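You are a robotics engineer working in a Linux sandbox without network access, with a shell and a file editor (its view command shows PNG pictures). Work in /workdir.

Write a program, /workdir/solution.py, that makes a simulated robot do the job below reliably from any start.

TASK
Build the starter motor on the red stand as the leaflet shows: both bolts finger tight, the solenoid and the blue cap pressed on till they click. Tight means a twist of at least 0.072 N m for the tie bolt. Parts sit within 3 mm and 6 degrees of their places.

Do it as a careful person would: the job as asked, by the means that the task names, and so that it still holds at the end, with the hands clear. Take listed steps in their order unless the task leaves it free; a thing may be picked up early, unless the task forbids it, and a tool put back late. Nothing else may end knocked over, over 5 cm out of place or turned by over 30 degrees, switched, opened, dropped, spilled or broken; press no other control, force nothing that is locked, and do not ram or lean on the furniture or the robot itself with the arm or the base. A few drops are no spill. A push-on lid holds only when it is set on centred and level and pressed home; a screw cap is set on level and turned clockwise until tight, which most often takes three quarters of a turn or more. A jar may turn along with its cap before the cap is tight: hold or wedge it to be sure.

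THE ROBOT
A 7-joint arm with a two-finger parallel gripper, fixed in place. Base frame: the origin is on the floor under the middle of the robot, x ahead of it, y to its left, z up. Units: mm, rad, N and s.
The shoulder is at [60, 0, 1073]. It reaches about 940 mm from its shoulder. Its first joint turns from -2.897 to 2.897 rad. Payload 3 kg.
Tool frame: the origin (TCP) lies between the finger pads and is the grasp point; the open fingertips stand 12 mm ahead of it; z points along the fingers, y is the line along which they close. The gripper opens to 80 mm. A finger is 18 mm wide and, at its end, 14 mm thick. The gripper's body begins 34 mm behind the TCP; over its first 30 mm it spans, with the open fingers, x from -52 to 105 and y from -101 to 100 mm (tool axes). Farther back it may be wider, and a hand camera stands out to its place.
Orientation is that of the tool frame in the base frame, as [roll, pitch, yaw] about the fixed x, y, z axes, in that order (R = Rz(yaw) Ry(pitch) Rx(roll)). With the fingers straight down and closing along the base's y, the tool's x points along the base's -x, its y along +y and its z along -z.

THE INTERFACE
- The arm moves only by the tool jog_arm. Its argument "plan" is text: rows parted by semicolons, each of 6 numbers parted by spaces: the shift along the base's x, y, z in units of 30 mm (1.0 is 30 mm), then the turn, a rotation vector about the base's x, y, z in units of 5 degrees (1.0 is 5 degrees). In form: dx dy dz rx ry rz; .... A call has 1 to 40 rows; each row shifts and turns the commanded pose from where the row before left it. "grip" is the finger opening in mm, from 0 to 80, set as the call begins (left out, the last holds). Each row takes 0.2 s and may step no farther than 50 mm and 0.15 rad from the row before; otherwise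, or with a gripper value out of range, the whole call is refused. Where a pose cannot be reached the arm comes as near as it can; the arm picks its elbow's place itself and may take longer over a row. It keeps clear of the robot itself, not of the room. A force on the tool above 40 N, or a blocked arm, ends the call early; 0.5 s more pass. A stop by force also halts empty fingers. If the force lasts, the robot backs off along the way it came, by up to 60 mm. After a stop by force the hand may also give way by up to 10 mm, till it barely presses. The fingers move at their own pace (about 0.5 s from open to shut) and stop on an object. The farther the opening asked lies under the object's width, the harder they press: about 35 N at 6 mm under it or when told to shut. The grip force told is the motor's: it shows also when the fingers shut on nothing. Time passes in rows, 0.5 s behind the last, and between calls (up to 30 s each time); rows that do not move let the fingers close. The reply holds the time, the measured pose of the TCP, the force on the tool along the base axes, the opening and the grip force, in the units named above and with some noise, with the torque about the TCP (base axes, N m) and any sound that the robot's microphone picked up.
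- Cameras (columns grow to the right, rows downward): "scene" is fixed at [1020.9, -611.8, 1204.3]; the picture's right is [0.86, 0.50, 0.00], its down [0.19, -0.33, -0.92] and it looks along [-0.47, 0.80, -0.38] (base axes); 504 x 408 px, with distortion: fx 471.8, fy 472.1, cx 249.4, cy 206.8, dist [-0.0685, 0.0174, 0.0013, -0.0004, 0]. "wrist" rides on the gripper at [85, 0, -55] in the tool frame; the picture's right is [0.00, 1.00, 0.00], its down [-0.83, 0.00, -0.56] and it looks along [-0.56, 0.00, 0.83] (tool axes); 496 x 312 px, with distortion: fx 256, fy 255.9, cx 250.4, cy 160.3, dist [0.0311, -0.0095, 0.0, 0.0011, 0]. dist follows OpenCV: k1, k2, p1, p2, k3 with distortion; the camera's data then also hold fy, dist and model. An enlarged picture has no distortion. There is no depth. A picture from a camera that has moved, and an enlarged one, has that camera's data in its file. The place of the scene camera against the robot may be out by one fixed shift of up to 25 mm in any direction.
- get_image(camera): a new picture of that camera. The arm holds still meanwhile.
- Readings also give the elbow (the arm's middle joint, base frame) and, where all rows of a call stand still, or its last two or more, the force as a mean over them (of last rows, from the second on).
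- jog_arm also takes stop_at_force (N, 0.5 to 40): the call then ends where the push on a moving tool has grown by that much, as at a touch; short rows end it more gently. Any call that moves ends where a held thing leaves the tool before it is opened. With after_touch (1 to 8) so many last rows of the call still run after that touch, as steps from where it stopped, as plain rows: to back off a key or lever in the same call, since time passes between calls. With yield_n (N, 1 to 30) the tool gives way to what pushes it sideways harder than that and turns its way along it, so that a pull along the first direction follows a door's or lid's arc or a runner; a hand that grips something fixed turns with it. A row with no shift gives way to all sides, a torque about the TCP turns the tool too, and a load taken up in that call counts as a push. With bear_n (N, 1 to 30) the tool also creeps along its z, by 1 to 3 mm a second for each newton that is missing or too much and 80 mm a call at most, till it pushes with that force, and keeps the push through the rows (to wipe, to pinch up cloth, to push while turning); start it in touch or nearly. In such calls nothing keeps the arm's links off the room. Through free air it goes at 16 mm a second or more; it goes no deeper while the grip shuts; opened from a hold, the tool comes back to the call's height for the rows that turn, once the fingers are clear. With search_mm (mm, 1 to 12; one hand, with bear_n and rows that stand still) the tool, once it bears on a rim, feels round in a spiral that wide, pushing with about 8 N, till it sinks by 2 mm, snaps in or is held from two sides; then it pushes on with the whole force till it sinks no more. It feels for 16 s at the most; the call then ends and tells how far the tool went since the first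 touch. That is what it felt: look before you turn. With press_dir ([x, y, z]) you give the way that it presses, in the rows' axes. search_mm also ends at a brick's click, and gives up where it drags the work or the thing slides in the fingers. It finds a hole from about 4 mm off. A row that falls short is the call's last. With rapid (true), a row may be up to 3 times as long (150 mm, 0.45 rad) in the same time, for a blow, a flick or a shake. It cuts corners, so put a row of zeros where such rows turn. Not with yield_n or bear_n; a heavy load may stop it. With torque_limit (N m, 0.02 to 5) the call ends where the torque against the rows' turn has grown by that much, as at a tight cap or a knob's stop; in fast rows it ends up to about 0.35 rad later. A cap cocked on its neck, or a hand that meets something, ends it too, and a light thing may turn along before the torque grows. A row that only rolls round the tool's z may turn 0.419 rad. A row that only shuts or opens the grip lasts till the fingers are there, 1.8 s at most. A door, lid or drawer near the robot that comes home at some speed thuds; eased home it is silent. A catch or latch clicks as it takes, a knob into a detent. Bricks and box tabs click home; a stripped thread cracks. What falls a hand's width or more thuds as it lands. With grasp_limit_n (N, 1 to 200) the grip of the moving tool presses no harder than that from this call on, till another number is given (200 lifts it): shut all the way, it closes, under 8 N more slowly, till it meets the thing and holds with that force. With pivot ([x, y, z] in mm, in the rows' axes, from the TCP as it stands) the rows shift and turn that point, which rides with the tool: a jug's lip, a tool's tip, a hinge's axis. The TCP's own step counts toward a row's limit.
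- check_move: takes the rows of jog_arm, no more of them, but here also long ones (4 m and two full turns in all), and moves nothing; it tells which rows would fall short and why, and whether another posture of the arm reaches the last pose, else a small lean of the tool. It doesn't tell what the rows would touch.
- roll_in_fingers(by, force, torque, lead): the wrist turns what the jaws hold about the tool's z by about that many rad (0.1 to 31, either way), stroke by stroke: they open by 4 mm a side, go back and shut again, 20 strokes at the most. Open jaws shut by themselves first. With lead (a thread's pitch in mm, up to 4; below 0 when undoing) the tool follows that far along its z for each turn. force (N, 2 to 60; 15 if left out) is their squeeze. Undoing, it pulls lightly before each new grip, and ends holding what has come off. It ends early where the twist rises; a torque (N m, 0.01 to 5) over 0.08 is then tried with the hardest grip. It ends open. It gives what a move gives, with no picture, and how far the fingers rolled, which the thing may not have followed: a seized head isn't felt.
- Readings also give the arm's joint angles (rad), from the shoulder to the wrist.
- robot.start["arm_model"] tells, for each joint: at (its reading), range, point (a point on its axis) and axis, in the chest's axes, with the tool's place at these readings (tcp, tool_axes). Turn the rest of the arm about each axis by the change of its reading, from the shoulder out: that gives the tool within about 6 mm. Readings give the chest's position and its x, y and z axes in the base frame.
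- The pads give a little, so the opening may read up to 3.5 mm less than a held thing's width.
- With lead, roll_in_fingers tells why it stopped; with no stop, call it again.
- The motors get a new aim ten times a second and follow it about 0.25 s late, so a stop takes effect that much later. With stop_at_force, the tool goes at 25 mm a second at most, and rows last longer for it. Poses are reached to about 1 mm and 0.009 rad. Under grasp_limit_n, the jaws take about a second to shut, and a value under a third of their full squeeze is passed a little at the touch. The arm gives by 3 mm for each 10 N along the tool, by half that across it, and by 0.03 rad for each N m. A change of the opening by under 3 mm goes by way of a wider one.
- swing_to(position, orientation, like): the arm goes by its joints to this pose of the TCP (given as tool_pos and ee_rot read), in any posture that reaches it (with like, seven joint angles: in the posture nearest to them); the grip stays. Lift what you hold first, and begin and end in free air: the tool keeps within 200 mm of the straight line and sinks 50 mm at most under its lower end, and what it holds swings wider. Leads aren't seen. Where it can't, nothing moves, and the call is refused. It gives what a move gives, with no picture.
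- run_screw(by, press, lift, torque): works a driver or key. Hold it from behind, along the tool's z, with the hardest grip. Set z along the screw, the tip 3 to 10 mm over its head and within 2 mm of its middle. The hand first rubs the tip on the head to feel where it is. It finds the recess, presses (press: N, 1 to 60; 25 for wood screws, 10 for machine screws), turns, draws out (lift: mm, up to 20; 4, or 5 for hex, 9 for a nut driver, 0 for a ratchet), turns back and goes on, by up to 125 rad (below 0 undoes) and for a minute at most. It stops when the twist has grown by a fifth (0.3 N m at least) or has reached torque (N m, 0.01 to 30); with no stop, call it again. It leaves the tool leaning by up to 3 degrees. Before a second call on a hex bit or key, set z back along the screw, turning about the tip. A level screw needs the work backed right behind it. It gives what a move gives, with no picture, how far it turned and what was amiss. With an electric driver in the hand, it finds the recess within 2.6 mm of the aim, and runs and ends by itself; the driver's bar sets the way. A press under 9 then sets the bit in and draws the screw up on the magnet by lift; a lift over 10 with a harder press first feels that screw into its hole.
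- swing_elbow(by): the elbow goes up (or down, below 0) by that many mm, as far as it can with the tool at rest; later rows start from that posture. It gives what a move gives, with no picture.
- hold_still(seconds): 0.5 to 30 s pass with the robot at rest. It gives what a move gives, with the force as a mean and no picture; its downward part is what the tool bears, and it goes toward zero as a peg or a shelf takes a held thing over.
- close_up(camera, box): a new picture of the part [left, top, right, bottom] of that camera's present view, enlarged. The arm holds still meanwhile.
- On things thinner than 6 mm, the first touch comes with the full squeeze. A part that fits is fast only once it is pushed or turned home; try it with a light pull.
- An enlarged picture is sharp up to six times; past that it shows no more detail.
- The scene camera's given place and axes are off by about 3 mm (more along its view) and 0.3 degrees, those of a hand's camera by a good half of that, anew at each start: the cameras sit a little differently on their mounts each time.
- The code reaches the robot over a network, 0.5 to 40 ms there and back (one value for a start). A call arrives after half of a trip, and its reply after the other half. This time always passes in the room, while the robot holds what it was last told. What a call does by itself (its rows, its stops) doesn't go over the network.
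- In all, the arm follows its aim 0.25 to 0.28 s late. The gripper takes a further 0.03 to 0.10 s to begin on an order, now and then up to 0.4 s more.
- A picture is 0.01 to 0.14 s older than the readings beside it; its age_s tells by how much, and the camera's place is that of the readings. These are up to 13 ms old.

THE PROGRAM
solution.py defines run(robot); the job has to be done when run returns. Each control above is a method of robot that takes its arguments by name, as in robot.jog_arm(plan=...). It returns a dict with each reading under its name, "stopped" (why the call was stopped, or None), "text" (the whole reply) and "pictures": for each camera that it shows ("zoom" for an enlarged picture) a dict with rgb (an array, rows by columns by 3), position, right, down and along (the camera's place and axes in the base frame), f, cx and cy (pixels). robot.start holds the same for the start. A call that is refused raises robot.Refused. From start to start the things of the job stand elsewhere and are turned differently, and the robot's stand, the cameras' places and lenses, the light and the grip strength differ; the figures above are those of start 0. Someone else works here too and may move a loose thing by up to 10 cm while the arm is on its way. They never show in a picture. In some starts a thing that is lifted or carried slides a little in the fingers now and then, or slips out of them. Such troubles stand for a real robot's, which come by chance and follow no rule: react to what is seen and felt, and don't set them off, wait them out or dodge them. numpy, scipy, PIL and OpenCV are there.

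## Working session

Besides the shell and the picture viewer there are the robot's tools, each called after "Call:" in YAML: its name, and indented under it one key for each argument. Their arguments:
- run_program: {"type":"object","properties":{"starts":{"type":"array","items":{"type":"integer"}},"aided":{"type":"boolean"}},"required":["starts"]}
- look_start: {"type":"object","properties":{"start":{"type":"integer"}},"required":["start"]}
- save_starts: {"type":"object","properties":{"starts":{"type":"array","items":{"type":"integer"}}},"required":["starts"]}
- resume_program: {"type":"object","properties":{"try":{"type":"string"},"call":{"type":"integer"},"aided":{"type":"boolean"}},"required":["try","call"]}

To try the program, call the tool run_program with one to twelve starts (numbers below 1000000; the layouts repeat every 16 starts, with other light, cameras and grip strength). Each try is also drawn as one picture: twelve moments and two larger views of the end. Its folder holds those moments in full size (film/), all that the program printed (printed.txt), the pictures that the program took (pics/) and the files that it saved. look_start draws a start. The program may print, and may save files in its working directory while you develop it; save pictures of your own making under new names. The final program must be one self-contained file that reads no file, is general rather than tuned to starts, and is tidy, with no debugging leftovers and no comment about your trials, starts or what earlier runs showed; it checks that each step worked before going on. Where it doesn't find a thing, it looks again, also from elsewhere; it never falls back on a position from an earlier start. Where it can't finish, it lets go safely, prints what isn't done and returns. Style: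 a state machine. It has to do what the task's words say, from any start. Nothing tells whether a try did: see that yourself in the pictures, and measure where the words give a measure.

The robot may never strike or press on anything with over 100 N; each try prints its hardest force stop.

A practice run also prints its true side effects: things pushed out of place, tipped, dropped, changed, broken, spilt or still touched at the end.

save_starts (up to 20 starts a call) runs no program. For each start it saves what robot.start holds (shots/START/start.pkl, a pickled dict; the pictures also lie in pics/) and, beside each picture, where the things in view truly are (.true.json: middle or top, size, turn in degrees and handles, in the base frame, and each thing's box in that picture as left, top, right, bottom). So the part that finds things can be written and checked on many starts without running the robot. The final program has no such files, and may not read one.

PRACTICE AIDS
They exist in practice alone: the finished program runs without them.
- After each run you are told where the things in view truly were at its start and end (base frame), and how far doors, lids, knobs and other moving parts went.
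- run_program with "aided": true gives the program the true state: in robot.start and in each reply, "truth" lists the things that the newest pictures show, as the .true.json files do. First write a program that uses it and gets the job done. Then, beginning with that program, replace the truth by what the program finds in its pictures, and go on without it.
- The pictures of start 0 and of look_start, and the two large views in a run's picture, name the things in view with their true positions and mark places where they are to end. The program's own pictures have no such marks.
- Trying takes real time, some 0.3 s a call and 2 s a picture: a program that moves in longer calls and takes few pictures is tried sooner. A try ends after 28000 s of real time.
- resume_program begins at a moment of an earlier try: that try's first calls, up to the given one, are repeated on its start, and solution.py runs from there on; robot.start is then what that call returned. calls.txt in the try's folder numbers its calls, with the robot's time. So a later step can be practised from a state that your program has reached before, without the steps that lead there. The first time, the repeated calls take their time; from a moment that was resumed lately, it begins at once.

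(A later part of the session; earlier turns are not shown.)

```bash
cd /workdir; cat src/e_bench.py src/f_plan.py
```

```text
# ---------------------------------------------------------------------------- the bench

def box_points(solids, gap):
    """Points on the faces of boxes."""
    found = []
    for solid in solids:
        low, high = np.r_[solid.corners.min(0), solid.foot], np.r_[solid.corners.max(0), solid.top]
        grid = np.array(list(itertools.product(
            *(np.linspace(a, b, int((b - a) / gap) + 2) for a, b in zip(low, high)))))
        found.append(grid[((grid == low) | (grid == high)).any(1)])
    return np.vstack(found)


class Relief:
    """The heights of the things on the bench, once for each margin that is to be kept from them."""
    MARGINS = (0, 2, 4, 7, 12, 20, 32)

    def __init__(self, chart, clutter, hulls):
        self.floor, self.back, self.size = chart.frame[2, 3], inv(chart.frame), chart.size
        heights = clutter.copy()
        for hull in sorted((apply(self.back, hull) for hull in hulls), key=lambda hull: hull[:, 2].max()):
            cv2.fillConvexPoly(heights, cv2.convexHull(hull[:, :2].round().astype(np.int32)), int(hull[:, 2].max()))
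        self.layers = np.zeros((*heights.shape, len(self.MARGINS)), np.int16)
        for index, growth in enumerate(np.diff(self.MARGINS, prepend=0)):
            heights = cv2.dilate(heights, cv2.getStructuringElement(cv2.MORPH_ELLIPSE, (2 * growth + 1,) * 2))
            self.layers[..., index] = heights + self.MARGINS[index] * (heights > 0)

    def gaps(self, points):
        """For each point and margin: how far the point could sink."""
        local = apply(self.back, points)
        cells = np.clip(local[..., :2] + 0.5, 0, self.size - 1).astype(int)
        return local[..., 2:] - self.layers[cells[..., 1], cells[..., 0]]

    def gap(self, points, margin):
        return self.gaps(points)[..., self.MARGINS.index(margin)]

    def covers(self, points, margin):
        """Whether anything but the bare bench is under the points."""
        return self.gap(points * (1, 1, 0) + (0, 0, self.floor + 0.5), margin).min() < 0

    def nearness(self, points, least, wanted):
        """The cost of the points' keeping less than the wanted margin; infinite under the least."""
        kept = max(itertools.compress(self.MARGINS, self.gaps(points).min(0) > 0.6), default=-1)
        return np.inf if kept < least else 10 * max(1 - kept / wanted, 0) ** 2


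class Bench:
    """What is known of the bench and the things on it."""
    X_RANGE, Y_RANGE = (-560, 660), (-260, 400)     # the part that is searched, in the stand's frame

    def __init__(self, stand):
        self.stand, self.block, self.wood = stand, None, None
        self.chart = Chart(stand, self.X_RANGE, self.Y_RANGE)
        self.clutter = np.zeros(self.chart.size[::-1], np.uint8)    # heights, on the chart
        self.loose, self.fitted = [], []

    @property
    def height(self):
        return self.stand[2, 3]

    @property
    def hue(self):
        return -np.diff(self.wood)

    def fixtures(self):
        found = [([*STAND, STAND_FOOT], self.stand)]
        return found if self.block is None else [*found, (BLOCK, self.block)]

    def solids_near(self, point, distance, but=None):
        """What stands around a point, as (solids, pose)."""
        things = [(t.kind.solids, t.pose) for t in self.loose + self.fitted if t is not but]
        near = [([s for s in solids if s.distance(apply(inv(pose), point)) < distance], pose)
                for solids, pose in self.fixtures() + things]
        return [(solids, pose) for solids, pose in near if solids]

    def floors_at(self, point):
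        """The heights of the surfaces on which a thing may stand there, the highest first."""
        found = [self.height]
        for solid, pose in ((STAND_FOOT, self.stand), (STAND[-1], self.stand), (BLOCK[0], self.block)):
            if pose is not None and solid.distance(np.r_[apply(inv(pose), point)[:2], solid.top - 1]) < 0:
                found.append(self.height + solid.top)
        return found[::-1]

    def relief(self, *without):
        hulls = [apply(pose, hull) for solids, pose in self.fixtures() for solid in solids for hull in solid.hulls()]
        hulls += [hull for thing in self.loose + self.fitted if thing not in without for hull in thing.hulls()]
        return Relief(self.chart, self.clutter, hulls)

    def free_spots(self, thing, count):
        """Places on the bare bench, within easy reach, at which a thing can be put down."""
        bare = self.relief().layers[..., 0] == 0
        room = cv2.distanceTransform(bare.astype(np.uint8), cv2.DIST_L2, 5)
        places = apply(self.chart.frame, np.dstack([*np.indices(bare.shape)[::-1], 0 * bare]))
        reach = norm((places - SHOULDER)[..., :2], axis=2)
        allowed = (380 < reach) & (reach < 660) & (apply(inv(self.stand), places)[..., 1] > -170)
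        way = norm(places - thing.pose[:3, 3], axis=2) + norm(places - self.stand[:3, 3], axis=2)
        return [pose[:3, 3] for _, pose in self.chart.peaks(np.minimum(room, 80) * allowed / (1 + way / 1500), count, 70)]

    def hue_fits(self, pictures, thing):
        body = thing.kind.solids[0]
        points = np.vstack([circle(0.85 * r, z) for r, z in body.section if r > body.radius / 2])
        hues = [np.median(sample(p.hues, p.project(apply(thing.pose, points))), 0) for p in pictures]
        allowed = 0.14 + 0.2 * norm(thing.kind.hue) ** 2
        return min(norm(hue - self.hue - thing.kind.hue) for hue in hues) < allowed

    def views_of(self, pictures, thing):
        """The pictures that hold the thing, the nearest first."""
        views = [p for p in pictures if p.holds(p.project(thing.middle), 10)]
        return sorted(views, key=lambda p: norm(p.eye - thing.middle))

    def has_room_for(self, thing):
        taken = [(other.middle, other.kind.solids[0].radius) for other in self.loose]
        taken += [(apply(self.stand, (*solid.at, 0)), solid.radius) for solid in STAND[:-1]]
        return all(norm((thing.middle - place)[:2]) > 0.7 * (radius + thing.kind.solids[0].radius)
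                   for place, radius in taken)

    def find_block(self, pictures):
        """Finds the wooden block by the armature that stands in it."""
        circles = [(r, z + ARMATURE.rests_at) for r, z in ARMATURE.marks]
        score, = self.chart.circle_scores(pictures, [circles])
        for _, pose in self.chart.peaks(score, 6):
            views = self.views_of(pictures, Thing(ARMATURE, pose @ shift(45, -35)))[:3]
            if views:
                pose = search(views, BLOCK, pose, 5, np.arange(-12, 13, 2), gap=4)
                pose = fit(views, BLOCK, pose, (3, 3, 0, 0, 0, 0.03), 3, (2, 1.2, 0.8))
                if likeness(views, BLOCK, pose, 3) > 0.4:
                    self.block = pose
                    self.loose += [Thing(ARMATURE, pose @ shift(z=ARMATURE.rests_at)),
                                   *(Thing(BOLT, pose @ shift(x, 0, BOLT.rests_at)) for x in BOLT_HOLES)]
                    return

    def find_things(self, pictures, wanted):
        """Adds those of the wanted parts (a list of kinds) that stand in the pictures."""
        kinds = [kind for kind in KINDS if kind in wanted]
        scores = self.chart.circle_scores(pictures, [[(r, z + k.rests_at) for r, z in k.marks] for k in kinds])
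        peaks = [(value, kind, pose) for kind, score in zip(kinds, scores)
                 for value, pose in self.chart.peaks(score, wanted.count(kind) + 6) if value > 0.2]
        wanted, doubtful = list(wanted), []

        def admit(thing, least):
            if thing.score > least and thing.kind in wanted and self.has_room_for(thing):
                wanted.remove(thing.kind)
                self.loose.append(thing)

        for _, kind, pose in sorted(peaks, key=lambda peak: -peak[0]):
            pose[2, 3] = self.height + kind.rests_at if kind.rests_at else self.floors_at(pose[:3, 3])[0]
            guess = Thing(kind, pose)
            views = self.views_of(pictures, guess)[:3]
            if views and kind in wanted and self.has_room_for(guess) and self.hue_fits(views, guess):
                doubtful.append(find_near(views, kind, pose, 4, 1.5))
                admit(doubtful[-1], 0.62)
        for thing in sorted(doubtful, key=lambda thing: -thing.score):
            admit(thing, 0.28)

    def find_strays(self, picture, earlier, kind):
        """Poses in which a part of this kind would account for what is new in a picture; the best first."""
        known = [hull for thing in self.loose + self.fitted for hull in thing.hulls()]
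        picture.keep_new_edges(earlier, self.height, known)
        picture.screens += [*self.fixtures(), *((thing.kind.solids[:1], thing.pose) for thing in self.fitted)]
        scale = picture.f / (picture.eye[2] - self.height)
        news = cv2.GaussianBlur(norm(picture.edges, axis=2), (0, 0), scale * (kind.radius + kind.height / 5))
        _, amount, _, pixel = cv2.minMaxLoc(news)
        if amount < 0.015:
            return []
        found = []
        for floor in (self.height, self.height + 51):
            place = picture.on_level(pixel, floor + min(kind.radius, kind.height / 2))
            if self.floors_at(place)[0] > floor - 5:
                for rest in kind.rests:
                    yaws = np.linspace(0, 360, 16 + 2 * int(kind.height / 3), False) if abs(rest[2, 2]) < 0.99 else (0,)
                    found += [best_shift([picture], kind.solids, shift(*place[:2], floor) @ turn('z', yaw) @ rest,
                                         12 + kind.height / 4, gap=3) for yaw in yaws]
        return [Thing(kind, pose, score) for score, pose in sorted(found, key=lambda option: -option[0])[:8]
                if score > 0.1]

    def find_clutter(self, pictures):
        """Takes whatever else covers the back of the bench for an obstacle; the pale leaflet leans back."""
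        votes = 0
        for picture in pictures:
            shapes = [thing.bounds(5) for thing in self.loose]
            shapes += [apply(pose, box_points([s], 500)) for solids, pose in picture.screens
                       for s in solids if isinstance(s, Prism)]
            wooden = norm(cv2.blur(picture.hues, (5, 5)) - self.hue, axis=2) < 0.09
            light = picture.tones[..., 2] > self.wood[2] - 0.15
            layers = (np.dstack([wooden, ~wooden, ~wooden & light]) * (1 - picture.mask(shapes)[..., None])).astype(np.float32)
            patch, valid, first = self.chart.lay(picture, layers)
            votes = votes + self.chart.paste(patch * valid[..., None], first)
        bare, covered, pale = np.moveaxis(votes, 2, 0)
        mask = (covered > 3 * bare + 0.5).astype(np.uint8)
        mask[:100 - self.Y_RANGE[0]] = 0
        mask = cv2.morphologyEx(mask, cv2.MORPH_OPEN, np.ones((11, 11)))
        depth = cv2.morphologyEx(np.maximum.accumulate(mask), cv2.MORPH_CLOSE, np.ones((1, 61))).cumsum(0)
        upright = np.convolve((mask * (depth < 20) * (covered - 3 * pale)).sum(0), np.ones(41), 'same') > 0
        self.clutter = np.where(upright, TOOLBOX_HEIGHT * (depth > 0), np.minimum(LEAFLET_SLOPE * depth, 255)).astype(np.uint8)


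# ---------------------------------------------------------------------------- planning

# The hand's body, the box on its back, the camera, the camera's stalk, the wrist, its handle and its plug.
HAND_POINTS = box_points([box(-19, 19, -101, 101, -100, -34), box(-25, 25, -85, 85, -100, -38),
                          box(-52, -21, -19, 19, -100, -56), box(74, 118, -16, 16, -95, -52),
                          box(21, 74, -7, 7, -105, -72), box(-45, 45, -35, 25, -200, -105),
                          box(-35, 35, -92, 45, -170, -105), box(-20, 20, 0, 105, -125, -100)], 9)
FOREARM_POINTS = np.array([
    *[(x, y, z) for x, z, _ in circle(52, 0) for y in range(-50, 131, 20)],
    *[(x, y, z) for x in range(20, 300, 20) for y in np.linspace(-55, 135 - x / 4, 9) for z in (-55, 55)]])
AWKWARD = 30    # an errand's cost above which a detour is worth a thought


@cache
def finger_points(opening):
    return box_points(finger_boxes(opening), 4)


def arm_points(hand):
    return np.vstack([apply(hand, HAND_POINTS), apply(posture(hand)[0], FOREARM_POINTS)])


def lean_cost(lean):
    return lean / 16 + (lean / 35) ** 2


def finger_cost(relief, hand, opening):
    return relief.nearness(apply(hand, finger_points(opening)), 0, 5) / 2


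def arm_cost(relief, hand):
    """How awkward this pose of the hand is; infinite if it is out of reach or touches something."""
    for points in (HAND_POINTS[::23], HAND_POINTS):
        body = apply(hand, points)
        cost = 2 * relief.nearness(body, 2, 16)
        if cost == np.inf or body[:, 2].min() < relief.floor + 4 or norm(apply(hand, (0, 0, -207)) - SHOULDER) > 805:
            return np.inf
    wrist, room = posture(hand)
    cost += 2 * relief.nearness(apply(wrist, FOREARM_POINTS), 7, 32) if room > 0 else np.inf
    aside = heading_of(hand) - bearing_of(hand[:3, 3])
    return cost + max(0, 25 - room) / 10 + lean_cost(180 - lean_of(hand)) + ((aside - 20) / 80) ** 2


@dataclass
class Grip:
    cost: float
    band: Band
    hand: np.ndarray    # its pose in the part's frame


@cache
def grips_on(kind, standing):
    """The ways in which the fingers can hold a part, closing along its y."""
    found = []
    offsets = (0,) if standing else (0, -3, 3, -5, 5, -6, 6, -7, 7, -8, 8)
    for band in kind.bands[:1 if standing else None]:
        for tilt, share, offset in itertools.product(range(-90, 91, 5), (0, 0.5, 1), offsets):
            corner = 9 * abs(turn('y', tilt)[0]).sum()
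            height = band.low + share * (band.high - band.low - 4) + corner
            hand = shift(offset, 0, height) @ attitude(0, tilt) @ shift(z=-PAD_MIDDLE)
            axis = apply(inv(hand), [(0, 0, z) for z in np.arange(band.low, band.high, 0.5)])
            contact = (abs(axis - (0, 0, PAD_MIDDLE)) < 9).all(1).sum() / 2
            around = apply(hand, np.vstack([HAND_POINTS, finger_points(band.width + 1)]))
            if contact >= 3 and min(solid.distance(around).min() for solid in kind.solids) > 0:
                x, _, z = inv(hand)[:3, 3] - CAMERA_PLACE
                foot_in_view = abs(np.degrees(np.arctan2(-x, z)) - CAMERA_SQUINT) < 30
                cost = 20 / contact + 2 * share + tilt % 2 + abs(offset) / 3 + 8 * (not foot_in_view)
                found.append(Grip(cost, band, hand))
    return found


def skews_for(part):
    """The ways in which the hand may be askew as it shuts on a part, each with its cost."""
    rolls = (0, -6, 6, -12, 12) if part.stands and not part.kind.rests_at else (0,)
    asides = (0, -24, 24) if part.stands and part.kind.height < 15 else (0,)
    return [(abs(roll) + abs(aside) / 3, shift(y=aside) @ turn('x', roll)) for roll in rolls for aside in asides]


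@dataclass
class Errand:
    """A plan to take a part and to set it down."""
    cost: float = np.inf
    part: Thing = None
    band: Band = None
    grip: np.ndarray = None     # the hand's pose in the part's frame
    skew: np.ndarray = None     # from there, the hand's pose as it takes the part
    opening: float = 0          # of the fingers as they come down
    place: np.ndarray = None    # the part's pose at the end
    final: bool = False         # whether that is on the motor


def plan_errand(relief, part, places, final=False):
    """The grip that serves best both for taking a part and for setting it at one of the places."""
    kind, known = part.kind, {}

    def placing_cost(hand, band):
        key = band.width, *hand.round(2).flat
        if key not in known:
            hand = shift(z=band.drop * final) @ hand
            known[key] = arm_cost(relief, hand) + finger_cost(relief, hand, band.width + 6)
        return known[key]

    if not part.stands:
        headings = [(0, part.uphill + side) for side in (0, 180)]
    elif kind.flats:
        headings = [(0, flat + side) for flat in kind.flats for side in (-90, 90)]
    else:
        headings = [(4 * bool(heading % 15), heading) for heading in range(0, 360, 5)]
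    options, skews = [], skews_for(part)
    for grip, (odd, heading) in itertools.product(grips_on(kind, part.stands), headings):
        hand = turn('z', heading) @ grip.hand
        if (lean := 180 - lean_of(part.pose @ hand)) < 62:
            options += [(grip.cost + odd + cost, lean_cost(lean), grip.band, hand, skew) for cost, skew in skews]
    best = Errand()
    for cost, leaning, band, hand, skew in sorted(options, key=lambda option: sum(option[:2])):
        if 2 * (cost + leaning) > best.cost:
            break
        taking = part.pose @ hand @ skew
        cost += 20 * sum(norm(rotation_between(taking, balked)) < 0.2 for balked in part.balked)
        if (cost := cost + arm_cost(relief, taking)) < best.cost:
            width = band.width + 2 * abs(skew[1, 3])
            cost, opening = min((cost + finger_cost(relief, taking, width + play) + 12 / play, min(width + play, 80))
                                for play in (14, 6))
            for place in places if cost < best.cost else ():
                if (total := cost + placing_cost(place @ hand, band)) < best.cost:
                    best = Errand(total, part, band, hand, skew, opening, place, final)
    return best


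def plan_fitting(bench, part, step):
    seat = bench.stand @ shift(*step.seat) @ shift(z=step.proud)
    seats = [seat @ turn('z', yaw) for yaw in range(0, 360, step.kind.period if step.kind.keyed else 15)]
    return plan_errand(bench.relief(part), part, seats, final=True)


def plan_parking(bench, part):
    """An errand that leaves a part, standing or lying as before, where it is easy to take."""
    rest = min(part.kind.rests, key=lambda rest: abs(lean_of(rest) - lean_of(part.pose)))
    yaws = range(0, 360, 30)
    if lean_of(rest) > 1:
        rest, yaws = rest @ turn('z', 180 - part.uphill), (120, 135, 150)
    places = [shift(*spot) @ turn('z', bearing_of(spot) + yaw) @ rest
              for spot in bench.free_spots(part, 3) for yaw in yaws]
    return plan_errand(bench.relief(part), part, places)


def plan_step(bench, step):
    """The errand that fits the step's part or, where that is awkward, makes it easier."""
    parts = [thing for thing in bench.loose if thing.kind is step.kind]
    plans = [(errand.cost, errand) for errand in (plan_fitting(bench, part, step) for part in parts)]
    if min(cost for cost, _ in plans) > AWKWARD:
        plans += [(errand.cost + AWKWARD - 5, errand) for errand in (plan_parking(bench, part) for part in parts)]
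    if min(cost for cost, _ in plans) == np.inf:
        for other in bench.loose:
            if other not in parts and not other.kind.rests_at and norm(other.middle - parts[0].middle) < 130:
                errand = plan_parking(bench, other)
                plans.append((errand.cost + norm(other.middle - parts[0].middle), errand))
    return min(plans, key=lambda plan: plan[0])[1]


def walled_in(bench):
    """The loose parts that the motor, once it has grown, would keep the arm from."""
    later = copy.copy(bench)
    later.loose, later.fitted = list(bench.loose), list(bench.fitted)
    for step in LEAFLET[len(bench.fitted):]:
        for part in [thing for thing in later.loose if thing.kind is step.kind]:
            behind = apply(inv(bench.stand), part.middle)[1] > 0 and not part.kind.rests_at
            if behind and len(later.fitted) > 7 and plan_fitting(later, part, step).cost > AWKWARD:
                yield part
            later.loose.remove(part)
        later.fitted.append(Thing(step.kind, bench.stand @ shift(*step.seat)))


def plan_view(bench, thing, heading, distance):
    """A pose of the hand, as near to this heading as may be, from which the camera sees a thing."""
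    relief, target = bench.relief(), thing.neck[:3, 3] if thing.stands else thing.middle
    rim = circle(0.6 * thing.kind.radius, thing.top + 1) + (*target[:2], 0)
    options = sorted((abs(aside) / 30 + abs(slant - 22) / 10 + farther / 25, aside, slant, farther)
                     for aside in range(-180, 180, 20) for slant in range(-18, 53, 10) for farther in (0, 50, 110, 180))
    best = np.inf, None
    for cost, aside, slant, farther in options:
        if cost > best[0]:
            break
        view = viewpoint(target, heading + aside, slant, distance + farther)
        points = np.vstack([arm_points(view), apply(view, finger_points(80))])
        if reach_left(view) > 8 and relief.gap(points, 12).min() > 5:
            rays = np.linspace(rim, apply(view, CAMERA_PLACE), 80)
            cost += 12 * (relief.gap(rays, 0) < 0).any(0).mean()
            best = min(best, (cost, view), key=lambda option: option[0])
    return best[1]


def at_height(pose, z):
    return shift(z=z - pose[2, 3]) @ pose


def lowest_heights(relief, track, points, margin):
    """For each pose of the hand: the TCP's least height at which the arm and these points keep the margin."""
    return np.array([hand[2, 3] - relief.gap(np.vstack([apply(hand, points), arm_points(hand)]), margin).min()
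                     for hand in track])


def high_route(bench, start, goal):
    """The corners of a way for the empty hand: up, over everything, and down."""
    points = np.vstack([finger_points(0), finger_points(80)])[::5]
    level = lowest_heights(bench.relief(), [start, *rows_along((start, goal), 10)], points, 12).max() + 8
    if norm((goal - start)[:2, 3]) > 90:
        level = max(level, bench.height + 130)
    return [at_height(end, level) for end in (start, goal) if end[2, 3] < level] + [goal]


def low_route(bench, start, goal, part, held):
    """The rows of a way on which a carried part, should it fall, comes to the least harm."""
    relief, load = bench.relief(part), Thing(part.kind, held).skin()
    points = np.vstack([finger_points(part.kind.bands[0].width)[::5], load])
    first, way = coordinates(start), coordinates(goal) - coordinates(start)
    across = np.r_[way[1], -way[0], 0, 0, 0, 0] / max(norm(way[:2]), 150)
    routes = []
    for aside, share in [(0, 0.5), *itertools.product((-160, -100, -50, 50, 100, 160), (0.15, 0.5, 0.9))]:
        track = [start, *rows_along((start, hand_at(first + share * way + aside * across), goal), 10)]
        heights = ndimage.maximum_filter1d(lowest_heights(relief, track, points, 7), 5) + 9
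        heights[-1] = max(heights[-1], goal[2, 3])
        hurdles, count = ndimage.label([relief.covers(apply(hand, load), 12) for hand in track])
        for hurdle in range(1, count + 1):
            heights[hurdles == hurdle] = heights[hurdles == hurdle].max()
        route = [at_height(hand, z) for hand, z in zip(track, heights)]
        strays = (min(apply(inv(bench.stand), hand[:3, 3])[1] for hand in route[len(route) // 4:]) < -190
                  or min(map(reach_left, route[::3])) < -2)
        routes.append((strays, (heights - start[2, 3] + 25 + 150 * (hurdles > 0)).sum(), route))
    route = min(routes, key=lambda option: option[:2])[2]
    return [row for leg in ((start, route[0]), route, (route[-1], goal)) for row in rows_along(leg, 22)]
```

```bash
cd /workdir; cat src/g_job.py
```

```text
# ---------------------------------------------------------------------------- the job

def polar(bearing, radius, z):
    return apply(shift(*SHOULDER[:2]) @ turn('z', bearing), (radius, 0, z))


@dataclass
class Outlook:
    """A view of the bench from above."""
    hand: np.ndarray
    target: np.ndarray
    picture: Picture = None


def outlooks_over(bench, turned):
    """Views that cover the bench: a sweep from the robot's side, and one from over the far parts."""
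    bearings = bearing_of(bench.stand[:3, 3]) + turned + np.arange(84, -85, -14)
    for sweep, aside, slant, middle, radii in ((bearings, 0, 14, 590, (410, 600, 820)),
                                               (bearings[::-1] + 7, 180, 0, 760, (660, 860))):
        for bearing in sweep:
            hand = viewpoint(polar(bearing, middle, bench.height), bearing + aside, slant, 465, 0)
            for target in (polar(bearing, radius, bench.height) for radius in radii):
                (x, y, _), (hand_x, _, _) = apply(inv(bench.stand), [target, hand[:3, 3]])
                if abs(x - 60) < 640 and abs(y) < 350 and hand_x > -470:
                    yield Outlook(hand, target)


class Trouble(Exception):
    """The job cannot go on."""


class Job:
    """The state machine. Each state is a method that returns the next state."""

    def __init__(self, robot):
        self.robot = robot
        self.arm = Arm(robot)
        self.camera = HandCamera(robot, self.arm)
        self.steps = list(LEAFLET)
        self.tries = Counter()
        self.bench = self.errand = None
        self.held = None        # the part's pose in the hand
        self.views = []         # pictures of the part that is about to be taken
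        self.outlooks = []      # the bench as it looked at first
        self.unsearched = []    # those outlooks from which a lost part has not been sought yet
        self.strays = []        # where and how it may lie

    def run(self, state):
        try:
            while state:
                state = state()
        except (Trouble, self.robot.Refused) as trouble:
            self.give_up(trouble)

    # ------------------------------------------------------------------------ helpers

    @property
    def step(self):
        return self.steps[0]

    @property
    def part(self):
        return self.errand.part

    @property
    def seat(self):
        return self.bench.stand @ shift(*self.step.seat)

    def pin_offset(self):
        """How far the pin for a planet gear stands from its proper place."""
        if not self.errand.final or self.step.kind is not PLANET:
            return np.zeros(3)
        pins = apply(self.bench.fitted[1].pose, [(*pin, 54) for pin in PINS])
        return min(pins - self.seat[:3, 3], key=norm)

    def destination(self):
        """The hand's pose at which the part is let go, and how far above that it begins to engage."""
        errand = self.errand
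        drop, entry = (errand.band.drop, self.part.kind.entry - self.step.proud) if errand.final else (0, 0)
        return shift(*self.pin_offset() + (0, 0, drop)) @ errand.place @ inv(self.held), entry - drop

    def above_part(self, hand, gap):
        """This pose of the hand, raised till the fingers are that far above the part."""
        return shift(z=self.part.top + gap - apply(hand, finger_points(self.errand.opening))[:, 2].min()) @ hand

    def holds(self):
        return self.arm.opening > max(2, self.errand.band.width - 5)

    def clicked(self):
        return 'snap' in self.arm.sounds or 'click' in self.arm.sounds

    def again(self, state, why, most):
        self.tries[why] += 1
        if self.tries[why] > most:
            raise Trouble(why)
        return state

    def travel(self, goal, opening):
        """Takes the empty hand to the goal. The fingers move only once they are clear."""
        route = high_route(self.bench, self.arm.aim, goal)
        if len(route) > 1 and route[0][2, 3] > self.arm.aim[2, 3] and abs(opening - self.arm.opening) > 1:
            self.arm.move(route.pop(0))
        if self.arm.move(*route, grip=float(opening)):
            raise Trouble('the arm met something on its way')

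    def look_at(self, thing, heading, distance, margin=8):
        """A picture of a thing, from as near to this side and distance as the arm allows."""
        view = plan_view(self.bench, thing, heading, distance)
        if view is None:
            raise Trouble(f'there is no view of the {thing.kind.name}')
        self.travel(view, 80)
        return self.shoot(thing, margin)

    def shoot(self, thing, margin=8):
        """A picture of a thing that knows what else may hide it."""
        picture = self.camera.shoot(thing.bounds(margin))
        picture.screens += self.bench.solids_near(thing.middle, 130, thing)
        return picture

    def look_out(self, outlook):
        if norm((outlook.hand - self.arm.aim)[:3, 3]) > 5:
            self.travel(outlook.hand, 80)
        return self.camera.shoot(outlook.target, 2.5)

    def refit(self, pictures, thing, span=1.6):
        """Finds a part again that stands about where it was, and returns its likeness."""
        kind = thing.kind
        spins = kind.period and not kind.keyed
        yaws = np.arange(0, kind.period, 2.5) if spins else np.arange(-12, 13, 2) if kind.keyed else (0,)
        thing.pose = search(pictures, kind.solids, thing.pose, span, yaws)
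        lean = 0.01 * (kind is not BOLT)
        freedom = (1, 1, 1, lean, lean, 0.05 * bool(kind.period))
        thing.pose = fit(pictures, kind.solids, thing.pose, freedom, about=thing.neck)
        return likeness(pictures, kind.solids, thing.pose)

    def straddle(self, bolt):
        """Sets the open fingers plumb around a bolt's head."""
        head, relief = apply(bolt.pose, (0, 0, BOLT.bands[0].low + 12.5)), self.bench.relief(bolt)
        hand = min((shift(*head) @ attitude(yaw_of(bolt.pose) + 30 + 60 * k) for k in range(6)),
                   key=lambda hand: arm_cost(relief, hand))
        self.travel(shift(z=15) @ hand, 18)
        if self.arm.move(hand, step=3, stop_at_force=5) or self.arm.align(hand):
            raise Trouble("the fingers did not get around a bolt's head")

    def roll(self, turns, torque):
        """Turns a bolt in. Returns whether the twist rose to the torque, and how far the fingers rolled."""
        reply = self.robot.roll_in_fingers(by=float(2 * np.pi * turns), force=20, torque=torque, lead=BOLT_PITCH)
        self.arm.note(reply, disturbed=True)
        return 'torque asked' in (reply['stopped'] or ''), reply['fingers rolled'] / (2 * np.pi)

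    # ------------------------------------------------------------------------ states: looking around

    def find_stand(self):
        scene = Picture(self.robot.get_image(camera='scene')['pictures']['scene'])
        for place in red_patches(scene) + red_patches(self.camera.whole):
            self.arm.move(viewpoint(place, bearing_of(place), 18, 380), grip=80)
            picture = self.camera.shoot(place, 1.7)
            chart = Chart(shift(*place[:2], BENCH_HEIGHT), (-160, 160), (-160, 160))
            scores = chart.circle_scores([picture], [((31, 72), (26, 75), (19.4, 75)), ((23, 72), (15, 75), (11.4, 76))])
            (_, motor), (_, solenoid) = (chart.peaks(score, 1)[0] for score in scores)
            apart = (solenoid - motor)[:2, 3]
            if abs(norm(apart) - SOLENOID_X) < 5:
                self.bench = Bench(motor @ turn('z', np.degrees(np.arctan2(apart[1], apart[0]))))
                return self.calibrate
        return self.again(self.find_stand, 'the red stand was not found', 2)

    def calibrate(self):
        stand = self.bench.stand
        middle = apply(stand, (20, 0, 65))
        corners = apply(stand, list(itertools.product((-36, 84), (-50, 50), (60, 77))))
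        pictures = []
        for aside, slant, distance in ((0, 15, 300), (-80, 25, 200), (0, 50, 280), (0, 60, 170), (0, 10, 150), (80, 25, 200), (165, 15, 200)):
            self.arm.move(viewpoint(middle, bearing_of(middle) + aside, slant, distance))
            pictures.append(self.camera.shoot(corners, 6 if pictures else 1.7))
        stand, self.camera.mount = fit_mount(pictures, STAND, stand)
        self.arm.rise(self.bench.height + 330 - self.arm.aim[2, 3])
        if likeness(pictures, STAND, stand) < 0.58:
            self.camera.mount = np.eye(4)
            return self.again(self.find_stand, 'the housing on the stand was not recognised', 2)
        self.bench = Bench(stand)
        self.bench.wood = np.median(pictures[0].tones.reshape(-1, 3), 0)
        return self.survey

    def survey(self):
        bench = self.bench
        outlooks = list(outlooks_over(bench, 5 * self.tries['parts are missing']))
        for outlook in outlooks:
            outlook.picture = self.look_out(outlook)
        self.outlooks = self.outlooks or outlooks
        pictures = [outlook.picture for outlook in outlooks]
        if bench.block is None:
            bench.find_block(pictures)
        for picture in pictures:
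            picture.screens += bench.fixtures()
        missing = Counter(step.kind for step in self.steps) - Counter(thing.kind for thing in bench.loose)
        bench.find_things(pictures, list(missing.elements()))
        if not bench.fitted:
            bench.find_clutter(pictures)
        if len(bench.loose) < len(self.steps) and not self.tries['parts are missing']:
            return self.again(self.survey, 'parts are missing', 3)
        return self.choose

    def lose(self):
        """The part is not where it was thought to be: it fell, or someone moved it."""
        if self.held is not None:
            self.part.pose, self.held = self.arm.pose @ self.held, None
            self.arm.grip(self.arm.opening + 10)
            self.arm.rise(40, step=8)
        self.bench.loose.remove(self.part)
        self.unsearched = sorted(self.outlooks, key=lambda outlook: norm(outlook.target - self.part.middle))
        return self.again(self.scan, 'the part was lost', 8)

    def scan(self):
        """Looks at one more stretch of the bench for something that was not there at first."""
        if not self.unsearched:
            return self.choose
        outlook = self.unsearched.pop(0)
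        self.strays = self.bench.find_strays(self.look_out(outlook), outlook.picture, self.part.kind)
        return self.examine if self.strays else self.scan

    def examine(self):
        """Looks closely at what may be the lost part."""
        likeliest = self.strays[0]
        self.bench.loose.append(likeliest)
        pictures = [self.look_at(likeliest, bearing_of(likeliest.middle) + aside, 190 + likeliest.kind.height / 2, 20)
                    for aside in (-20, 90)]
        self.bench.loose.remove(likeliest)
        part = max((find_fallen(pictures, stray.kind, stray.pose) for stray in self.strays), key=lambda part: part.score)
        if part.score < 0.33:
            return self.scan
        self.bench.loose.append(part)
        return self.choose

    # ------------------------------------------------------------------------ states: taking a part

    def choose(self):
        """Decides which part to move next, how to hold it and where to take it."""
        bench = self.bench
        if all(thing.kind is not self.step.kind for thing in bench.loose):
            return self.again(self.survey, 'parts are missing', 3)
        errands = [plan_parking(bench, part) for part in walled_in(bench)] if self.step.kind is RING else []
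        self.errand = next((errand for errand in errands if errand.part), None) or plan_step(bench, self.step)
        if not self.errand.part:
            raise Trouble('the hand cannot get at the part')
        return self.again(self.locate, 'the part was tried too often', 14)

    def locate(self):
        part, kind, errand = self.part, self.part.kind, self.errand
        distance = 160 + kind.height - kind.bands[0].low * part.stands
        self.views = [self.look_at(part, heading_of(part.pose @ errand.grip), min(distance, 230))]
        self.arm.raise_elbow()
        seen = find_near(self.views, kind, part.pose, 6) if part.stands else part
        if kind in (ARMATURE, BOLT) or lean_of(seen.pose) > 0.01:
            pose = fit(self.views, kind.solids, seen.pose, (2, 2, 0, 0.03, 0.03, 0.05),
                       reaches=(1.5, 1, 0.6, 0.3), about=shift(*seen.neck[:3, 3]))
            seen = Thing(kind, pose, likeness(self.views, kind.solids, pose))
        if seen.score < 0.27:
            return self.lose
        part.pose = seen.pose
        self.errand = plan_fitting(self.bench, part, self.step) if errand.final else plan_parking(self.bench, part)
        return self.approach if self.errand.part else self.choose

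    def approach(self):
        part, kind, errand = self.part, self.part.kind, self.errand
        self.travel(self.above_part(part.pose @ errand.grip @ errand.skew, 15), errand.opening)
        picture = self.shoot(part, 5)
        lean = 0.03 * (lean_of(part.pose) > 0.01)
        pose = fit([*self.views, picture], kind.solids, part.pose, (2, 2, 0.2, lean, lean, 0.05),
                   about=shift(*part.neck[:3, 3]))
        in_sight = len(picture.outline(kind.solids, pose, 1)[0]) > 3 * kind.radius
        if in_sight and likeness([picture], kind.solids, pose) < 0.12:
            return self.again(self.locate, 'the part was not where it had been seen', 4)
        part.pose = pose
        return self.take

    def take(self):
        arm, part, errand = self.arm, self.part, self.errand
        hand = part.pose @ errand.grip @ errand.skew
        arm.align(self.above_part(hand, 5))
        if arm.move(hand, step=3, stop_at_force=5):
            part.balked.append(hand)
            return self.back_off
        arm.grip(0)
        if not self.holds() or arm.opening > errand.band.width + 3:
            return self.back_off
        x, _, z, _, tilt, _ = row_between(np.eye(4), inv(arm.pose) @ hand)
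        self.held = twist((x, 0, z, 0, tilt, 0)) @ inv(errand.grip)
        sunk = -self.bench.relief(part).gap(part.pose[:3, 3], 0)
        if part.stands and sunk > 3:
            arm.move(shift(*part.pose[:3, 2] * (sunk + 3)) @ arm.aim, step=6)
        return self.carry

    def back_off(self):
        self.arm.grip(self.errand.opening)
        self.arm.move(self.above_part(self.arm.aim, 15), step=6)
        return self.again(self.locate, 'the part could not be gripped', 5)

    def carry(self):
        arm = self.arm
        home, entry = self.destination()
        goal = shift(z=entry + 8) @ home
        if self.holds():
            rows = low_route(self.bench, arm.aim, goal, self.part, self.held)
            if arm.follow(rows + [goal] * SETTLING_ROWS) and self.holds():
                raise Trouble('the arm met something on its way')
        return self.check_grip if self.holds() else self.lose

    def check_grip(self):
        """Sees how the part lies in the fingers now: it may have turned or slid."""
        part, kind, hand = self.part, self.part.kind, self.arm.pose
        part.pose = hand @ self.held
        pictures = [self.shoot(part, 12)]
        if not self.holds():
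            return self.lose
        part.pose = find_in_hand(pictures, part, hand)
        self.held = inv(hand) @ part.pose
        return self.insert

    # ------------------------------------------------------------------------ states: fitting a part

    def insert(self):
        arm, final = self.arm, self.errand.final
        home, entry = self.destination()
        left = entry + 4
        arm.align(shift(z=left) @ home)
        for _ in range(5 * self.holds()):
            heights = [left]
            while heights[-1] > (1.5 if final and self.part.kind is CAN or self.errand.band.drop * final else -5):
                heights.append(heights[-1] - (3 if 6 < heights[-1] < left - 8 else 1))
            touched = arm.follow([shift(z=height - left) @ arm.aim for height in heights[1:]], stop_at_force=8)
            before = left = arm.pose[2, 3] - home[2, 3]
            if left < 1.2 or not (touched and final and self.holds()):
                break
            arm.follow([arm.aim] * 4, bear_n=10, search_mm=3, press_dir=[0, 0, -1])
            left = arm.pose[2, 3] - home[2, 3]
            if left < 2 or before - left < 0.7 or norm((arm.pose - home)[:2, 3]) > 3:
                break
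        if not self.holds():
            return self.release if left < entry + 4 else self.lose
        if left > 2.5:
            arm.rise(entry + 8 - left, step=5)
            return self.again(self.check_grip, 'the part would not go in', 4)
        return self.release

    def release(self):
        arm, part, errand = self.arm, self.part, self.errand
        if norm(astray := self.pin_offset()[:2]) > 0.6 and self.holds():
            arm.move(shift(*-astray, 1.5) @ arm.aim, step=1)
        part.pose, part.balked, self.held = errand.place, [], None
        arm.grip(errand.band.width + (6 if errand.final and not errand.band.drop else 16))
        arm.move(self.above_part(arm.aim, 15 + errand.band.drop), step=5)
        return self.inspect if errand.final else self.choose

    def inspect(self):
        part, kind = self.part, self.part.kind
        distance = 130 + kind.height - kind.bands[0].low
        pictures = [self.shoot(part), self.look_at(part, heading_of(self.arm.aim) + 50, distance)]
        if self.refit(pictures, part) < 0.25:
            return self.lose
        off = inv(self.seat) @ part.pose
        if kind is PLANET:
            x, y, _ = apply(inv(self.bench.stand), part.middle)
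            swing = np.degrees(np.arctan2(y, x) - np.arctan2(*self.step.seat[1::-1]))
            self.bench.fitted[1].pose = self.bench.stand @ shift(*LEAFLET[1].seat) @ turn('z', swing)
        turned = abs(wrap(yaw_of(off), kind.period)) if kind.keyed else 0
        if (norm(off[:2, 3]) > (1.2 if kind is PLANET else 2.5) or off[2, 3] > self.step.proud + 1.6
                or max(turned, lean_of(off)) > 3.5):
            return self.again(self.locate, 'the part does not sit right', 3)
        return {'screw': self.run_down, 'press': self.press}.get(self.step.fastening, self.tick_off)

    def run_down(self):
        """Screws a bolt in till just short of the bracket, which one tight bolt alone would tip."""
        bolt = self.part
        gap = (inv(self.seat) @ bolt.pose)[2, 3]
        if gap < 0.6:
            return self.tighten if self.bench.fitted[-1].kind is BOLT else self.tick_off
        self.straddle(bolt)
        _, turns = self.roll(min((gap - 0.25) / BOLT_PITCH, 4), 0.08)
        self.arm.rise(18, step=6)
        pictures = [self.shoot(bolt)]
        trials = [Thing(BOLT, shift(z=-sunk) @ bolt.pose) for sunk in np.arange(turns * BOLT_PITCH, -0.5, -1)]
        bolt.pose = max(trials, key=lambda trial: self.refit(pictures, trial, 0.6)).pose
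        return self.again(self.run_down, 'the bolt does not go in', 7)

    def tighten(self):
        """Tightens the two bolts in turn, till neither gives any more."""
        done = self.tries['the bolts do not come tight']
        torque = (0.06, 0.14)[done] if done < 2 else 0.1
        firm = done >= 2
        for bolt in (self.bench.fitted[-1], self.part):
            self.straddle(bolt)
            reached, turns = self.roll(0.3 if done == 1 else 0.6, torque)
            firm = firm and reached and turns < 0.05
            self.arm.rise(18, step=6)
            self.refit([self.shoot(bolt)], bolt, 0.6)
        return self.tick_off if firm else self.again(self.tighten, 'the bolts do not come tight', 6)

    def press(self):
        """Presses on the part with the shut fingertips till it clicks."""
        arm, part = self.arm, self.part
        if not self.clicked():
            top, relief = shift(*part.middle[:2], part.top), self.bench.relief(part)
            hand = min((top @ attitude(yaw_of(self.seat) + side, tilt) @ shift(-6 * np.sign(tilt), 0, -12)
                        for side in (0, 180) for tilt in range(-30, 31, 10)), key=lambda hand: arm_cost(relief, hand))
            self.travel(shift(z=8) @ hand, 0)
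            if arm.rise(-20, step=1.2, stop_at_force=4):
                arm.rise(-7, step=1.5)
            arm.rise(25, step=5)
        return self.tick_off if self.clicked() else self.again(self.locate, 'the part does not click', 3)

    def tick_off(self):
        self.bench.loose.remove(self.part)
        self.bench.fitted.append(self.part)
        self.steps.pop(0)
        self.tries.clear()
        self.arm.sounds = ''
        return self.choose if self.steps else self.finish

    def finish(self):
        self.arm.rise(80)
        print('The starter motor is built.')

    def give_up(self, trouble):
        print('Not done:', trouble, self.step.kind.name)


def run(robot):
    job = Job(robot)
    job.run(job.find_stand)
```

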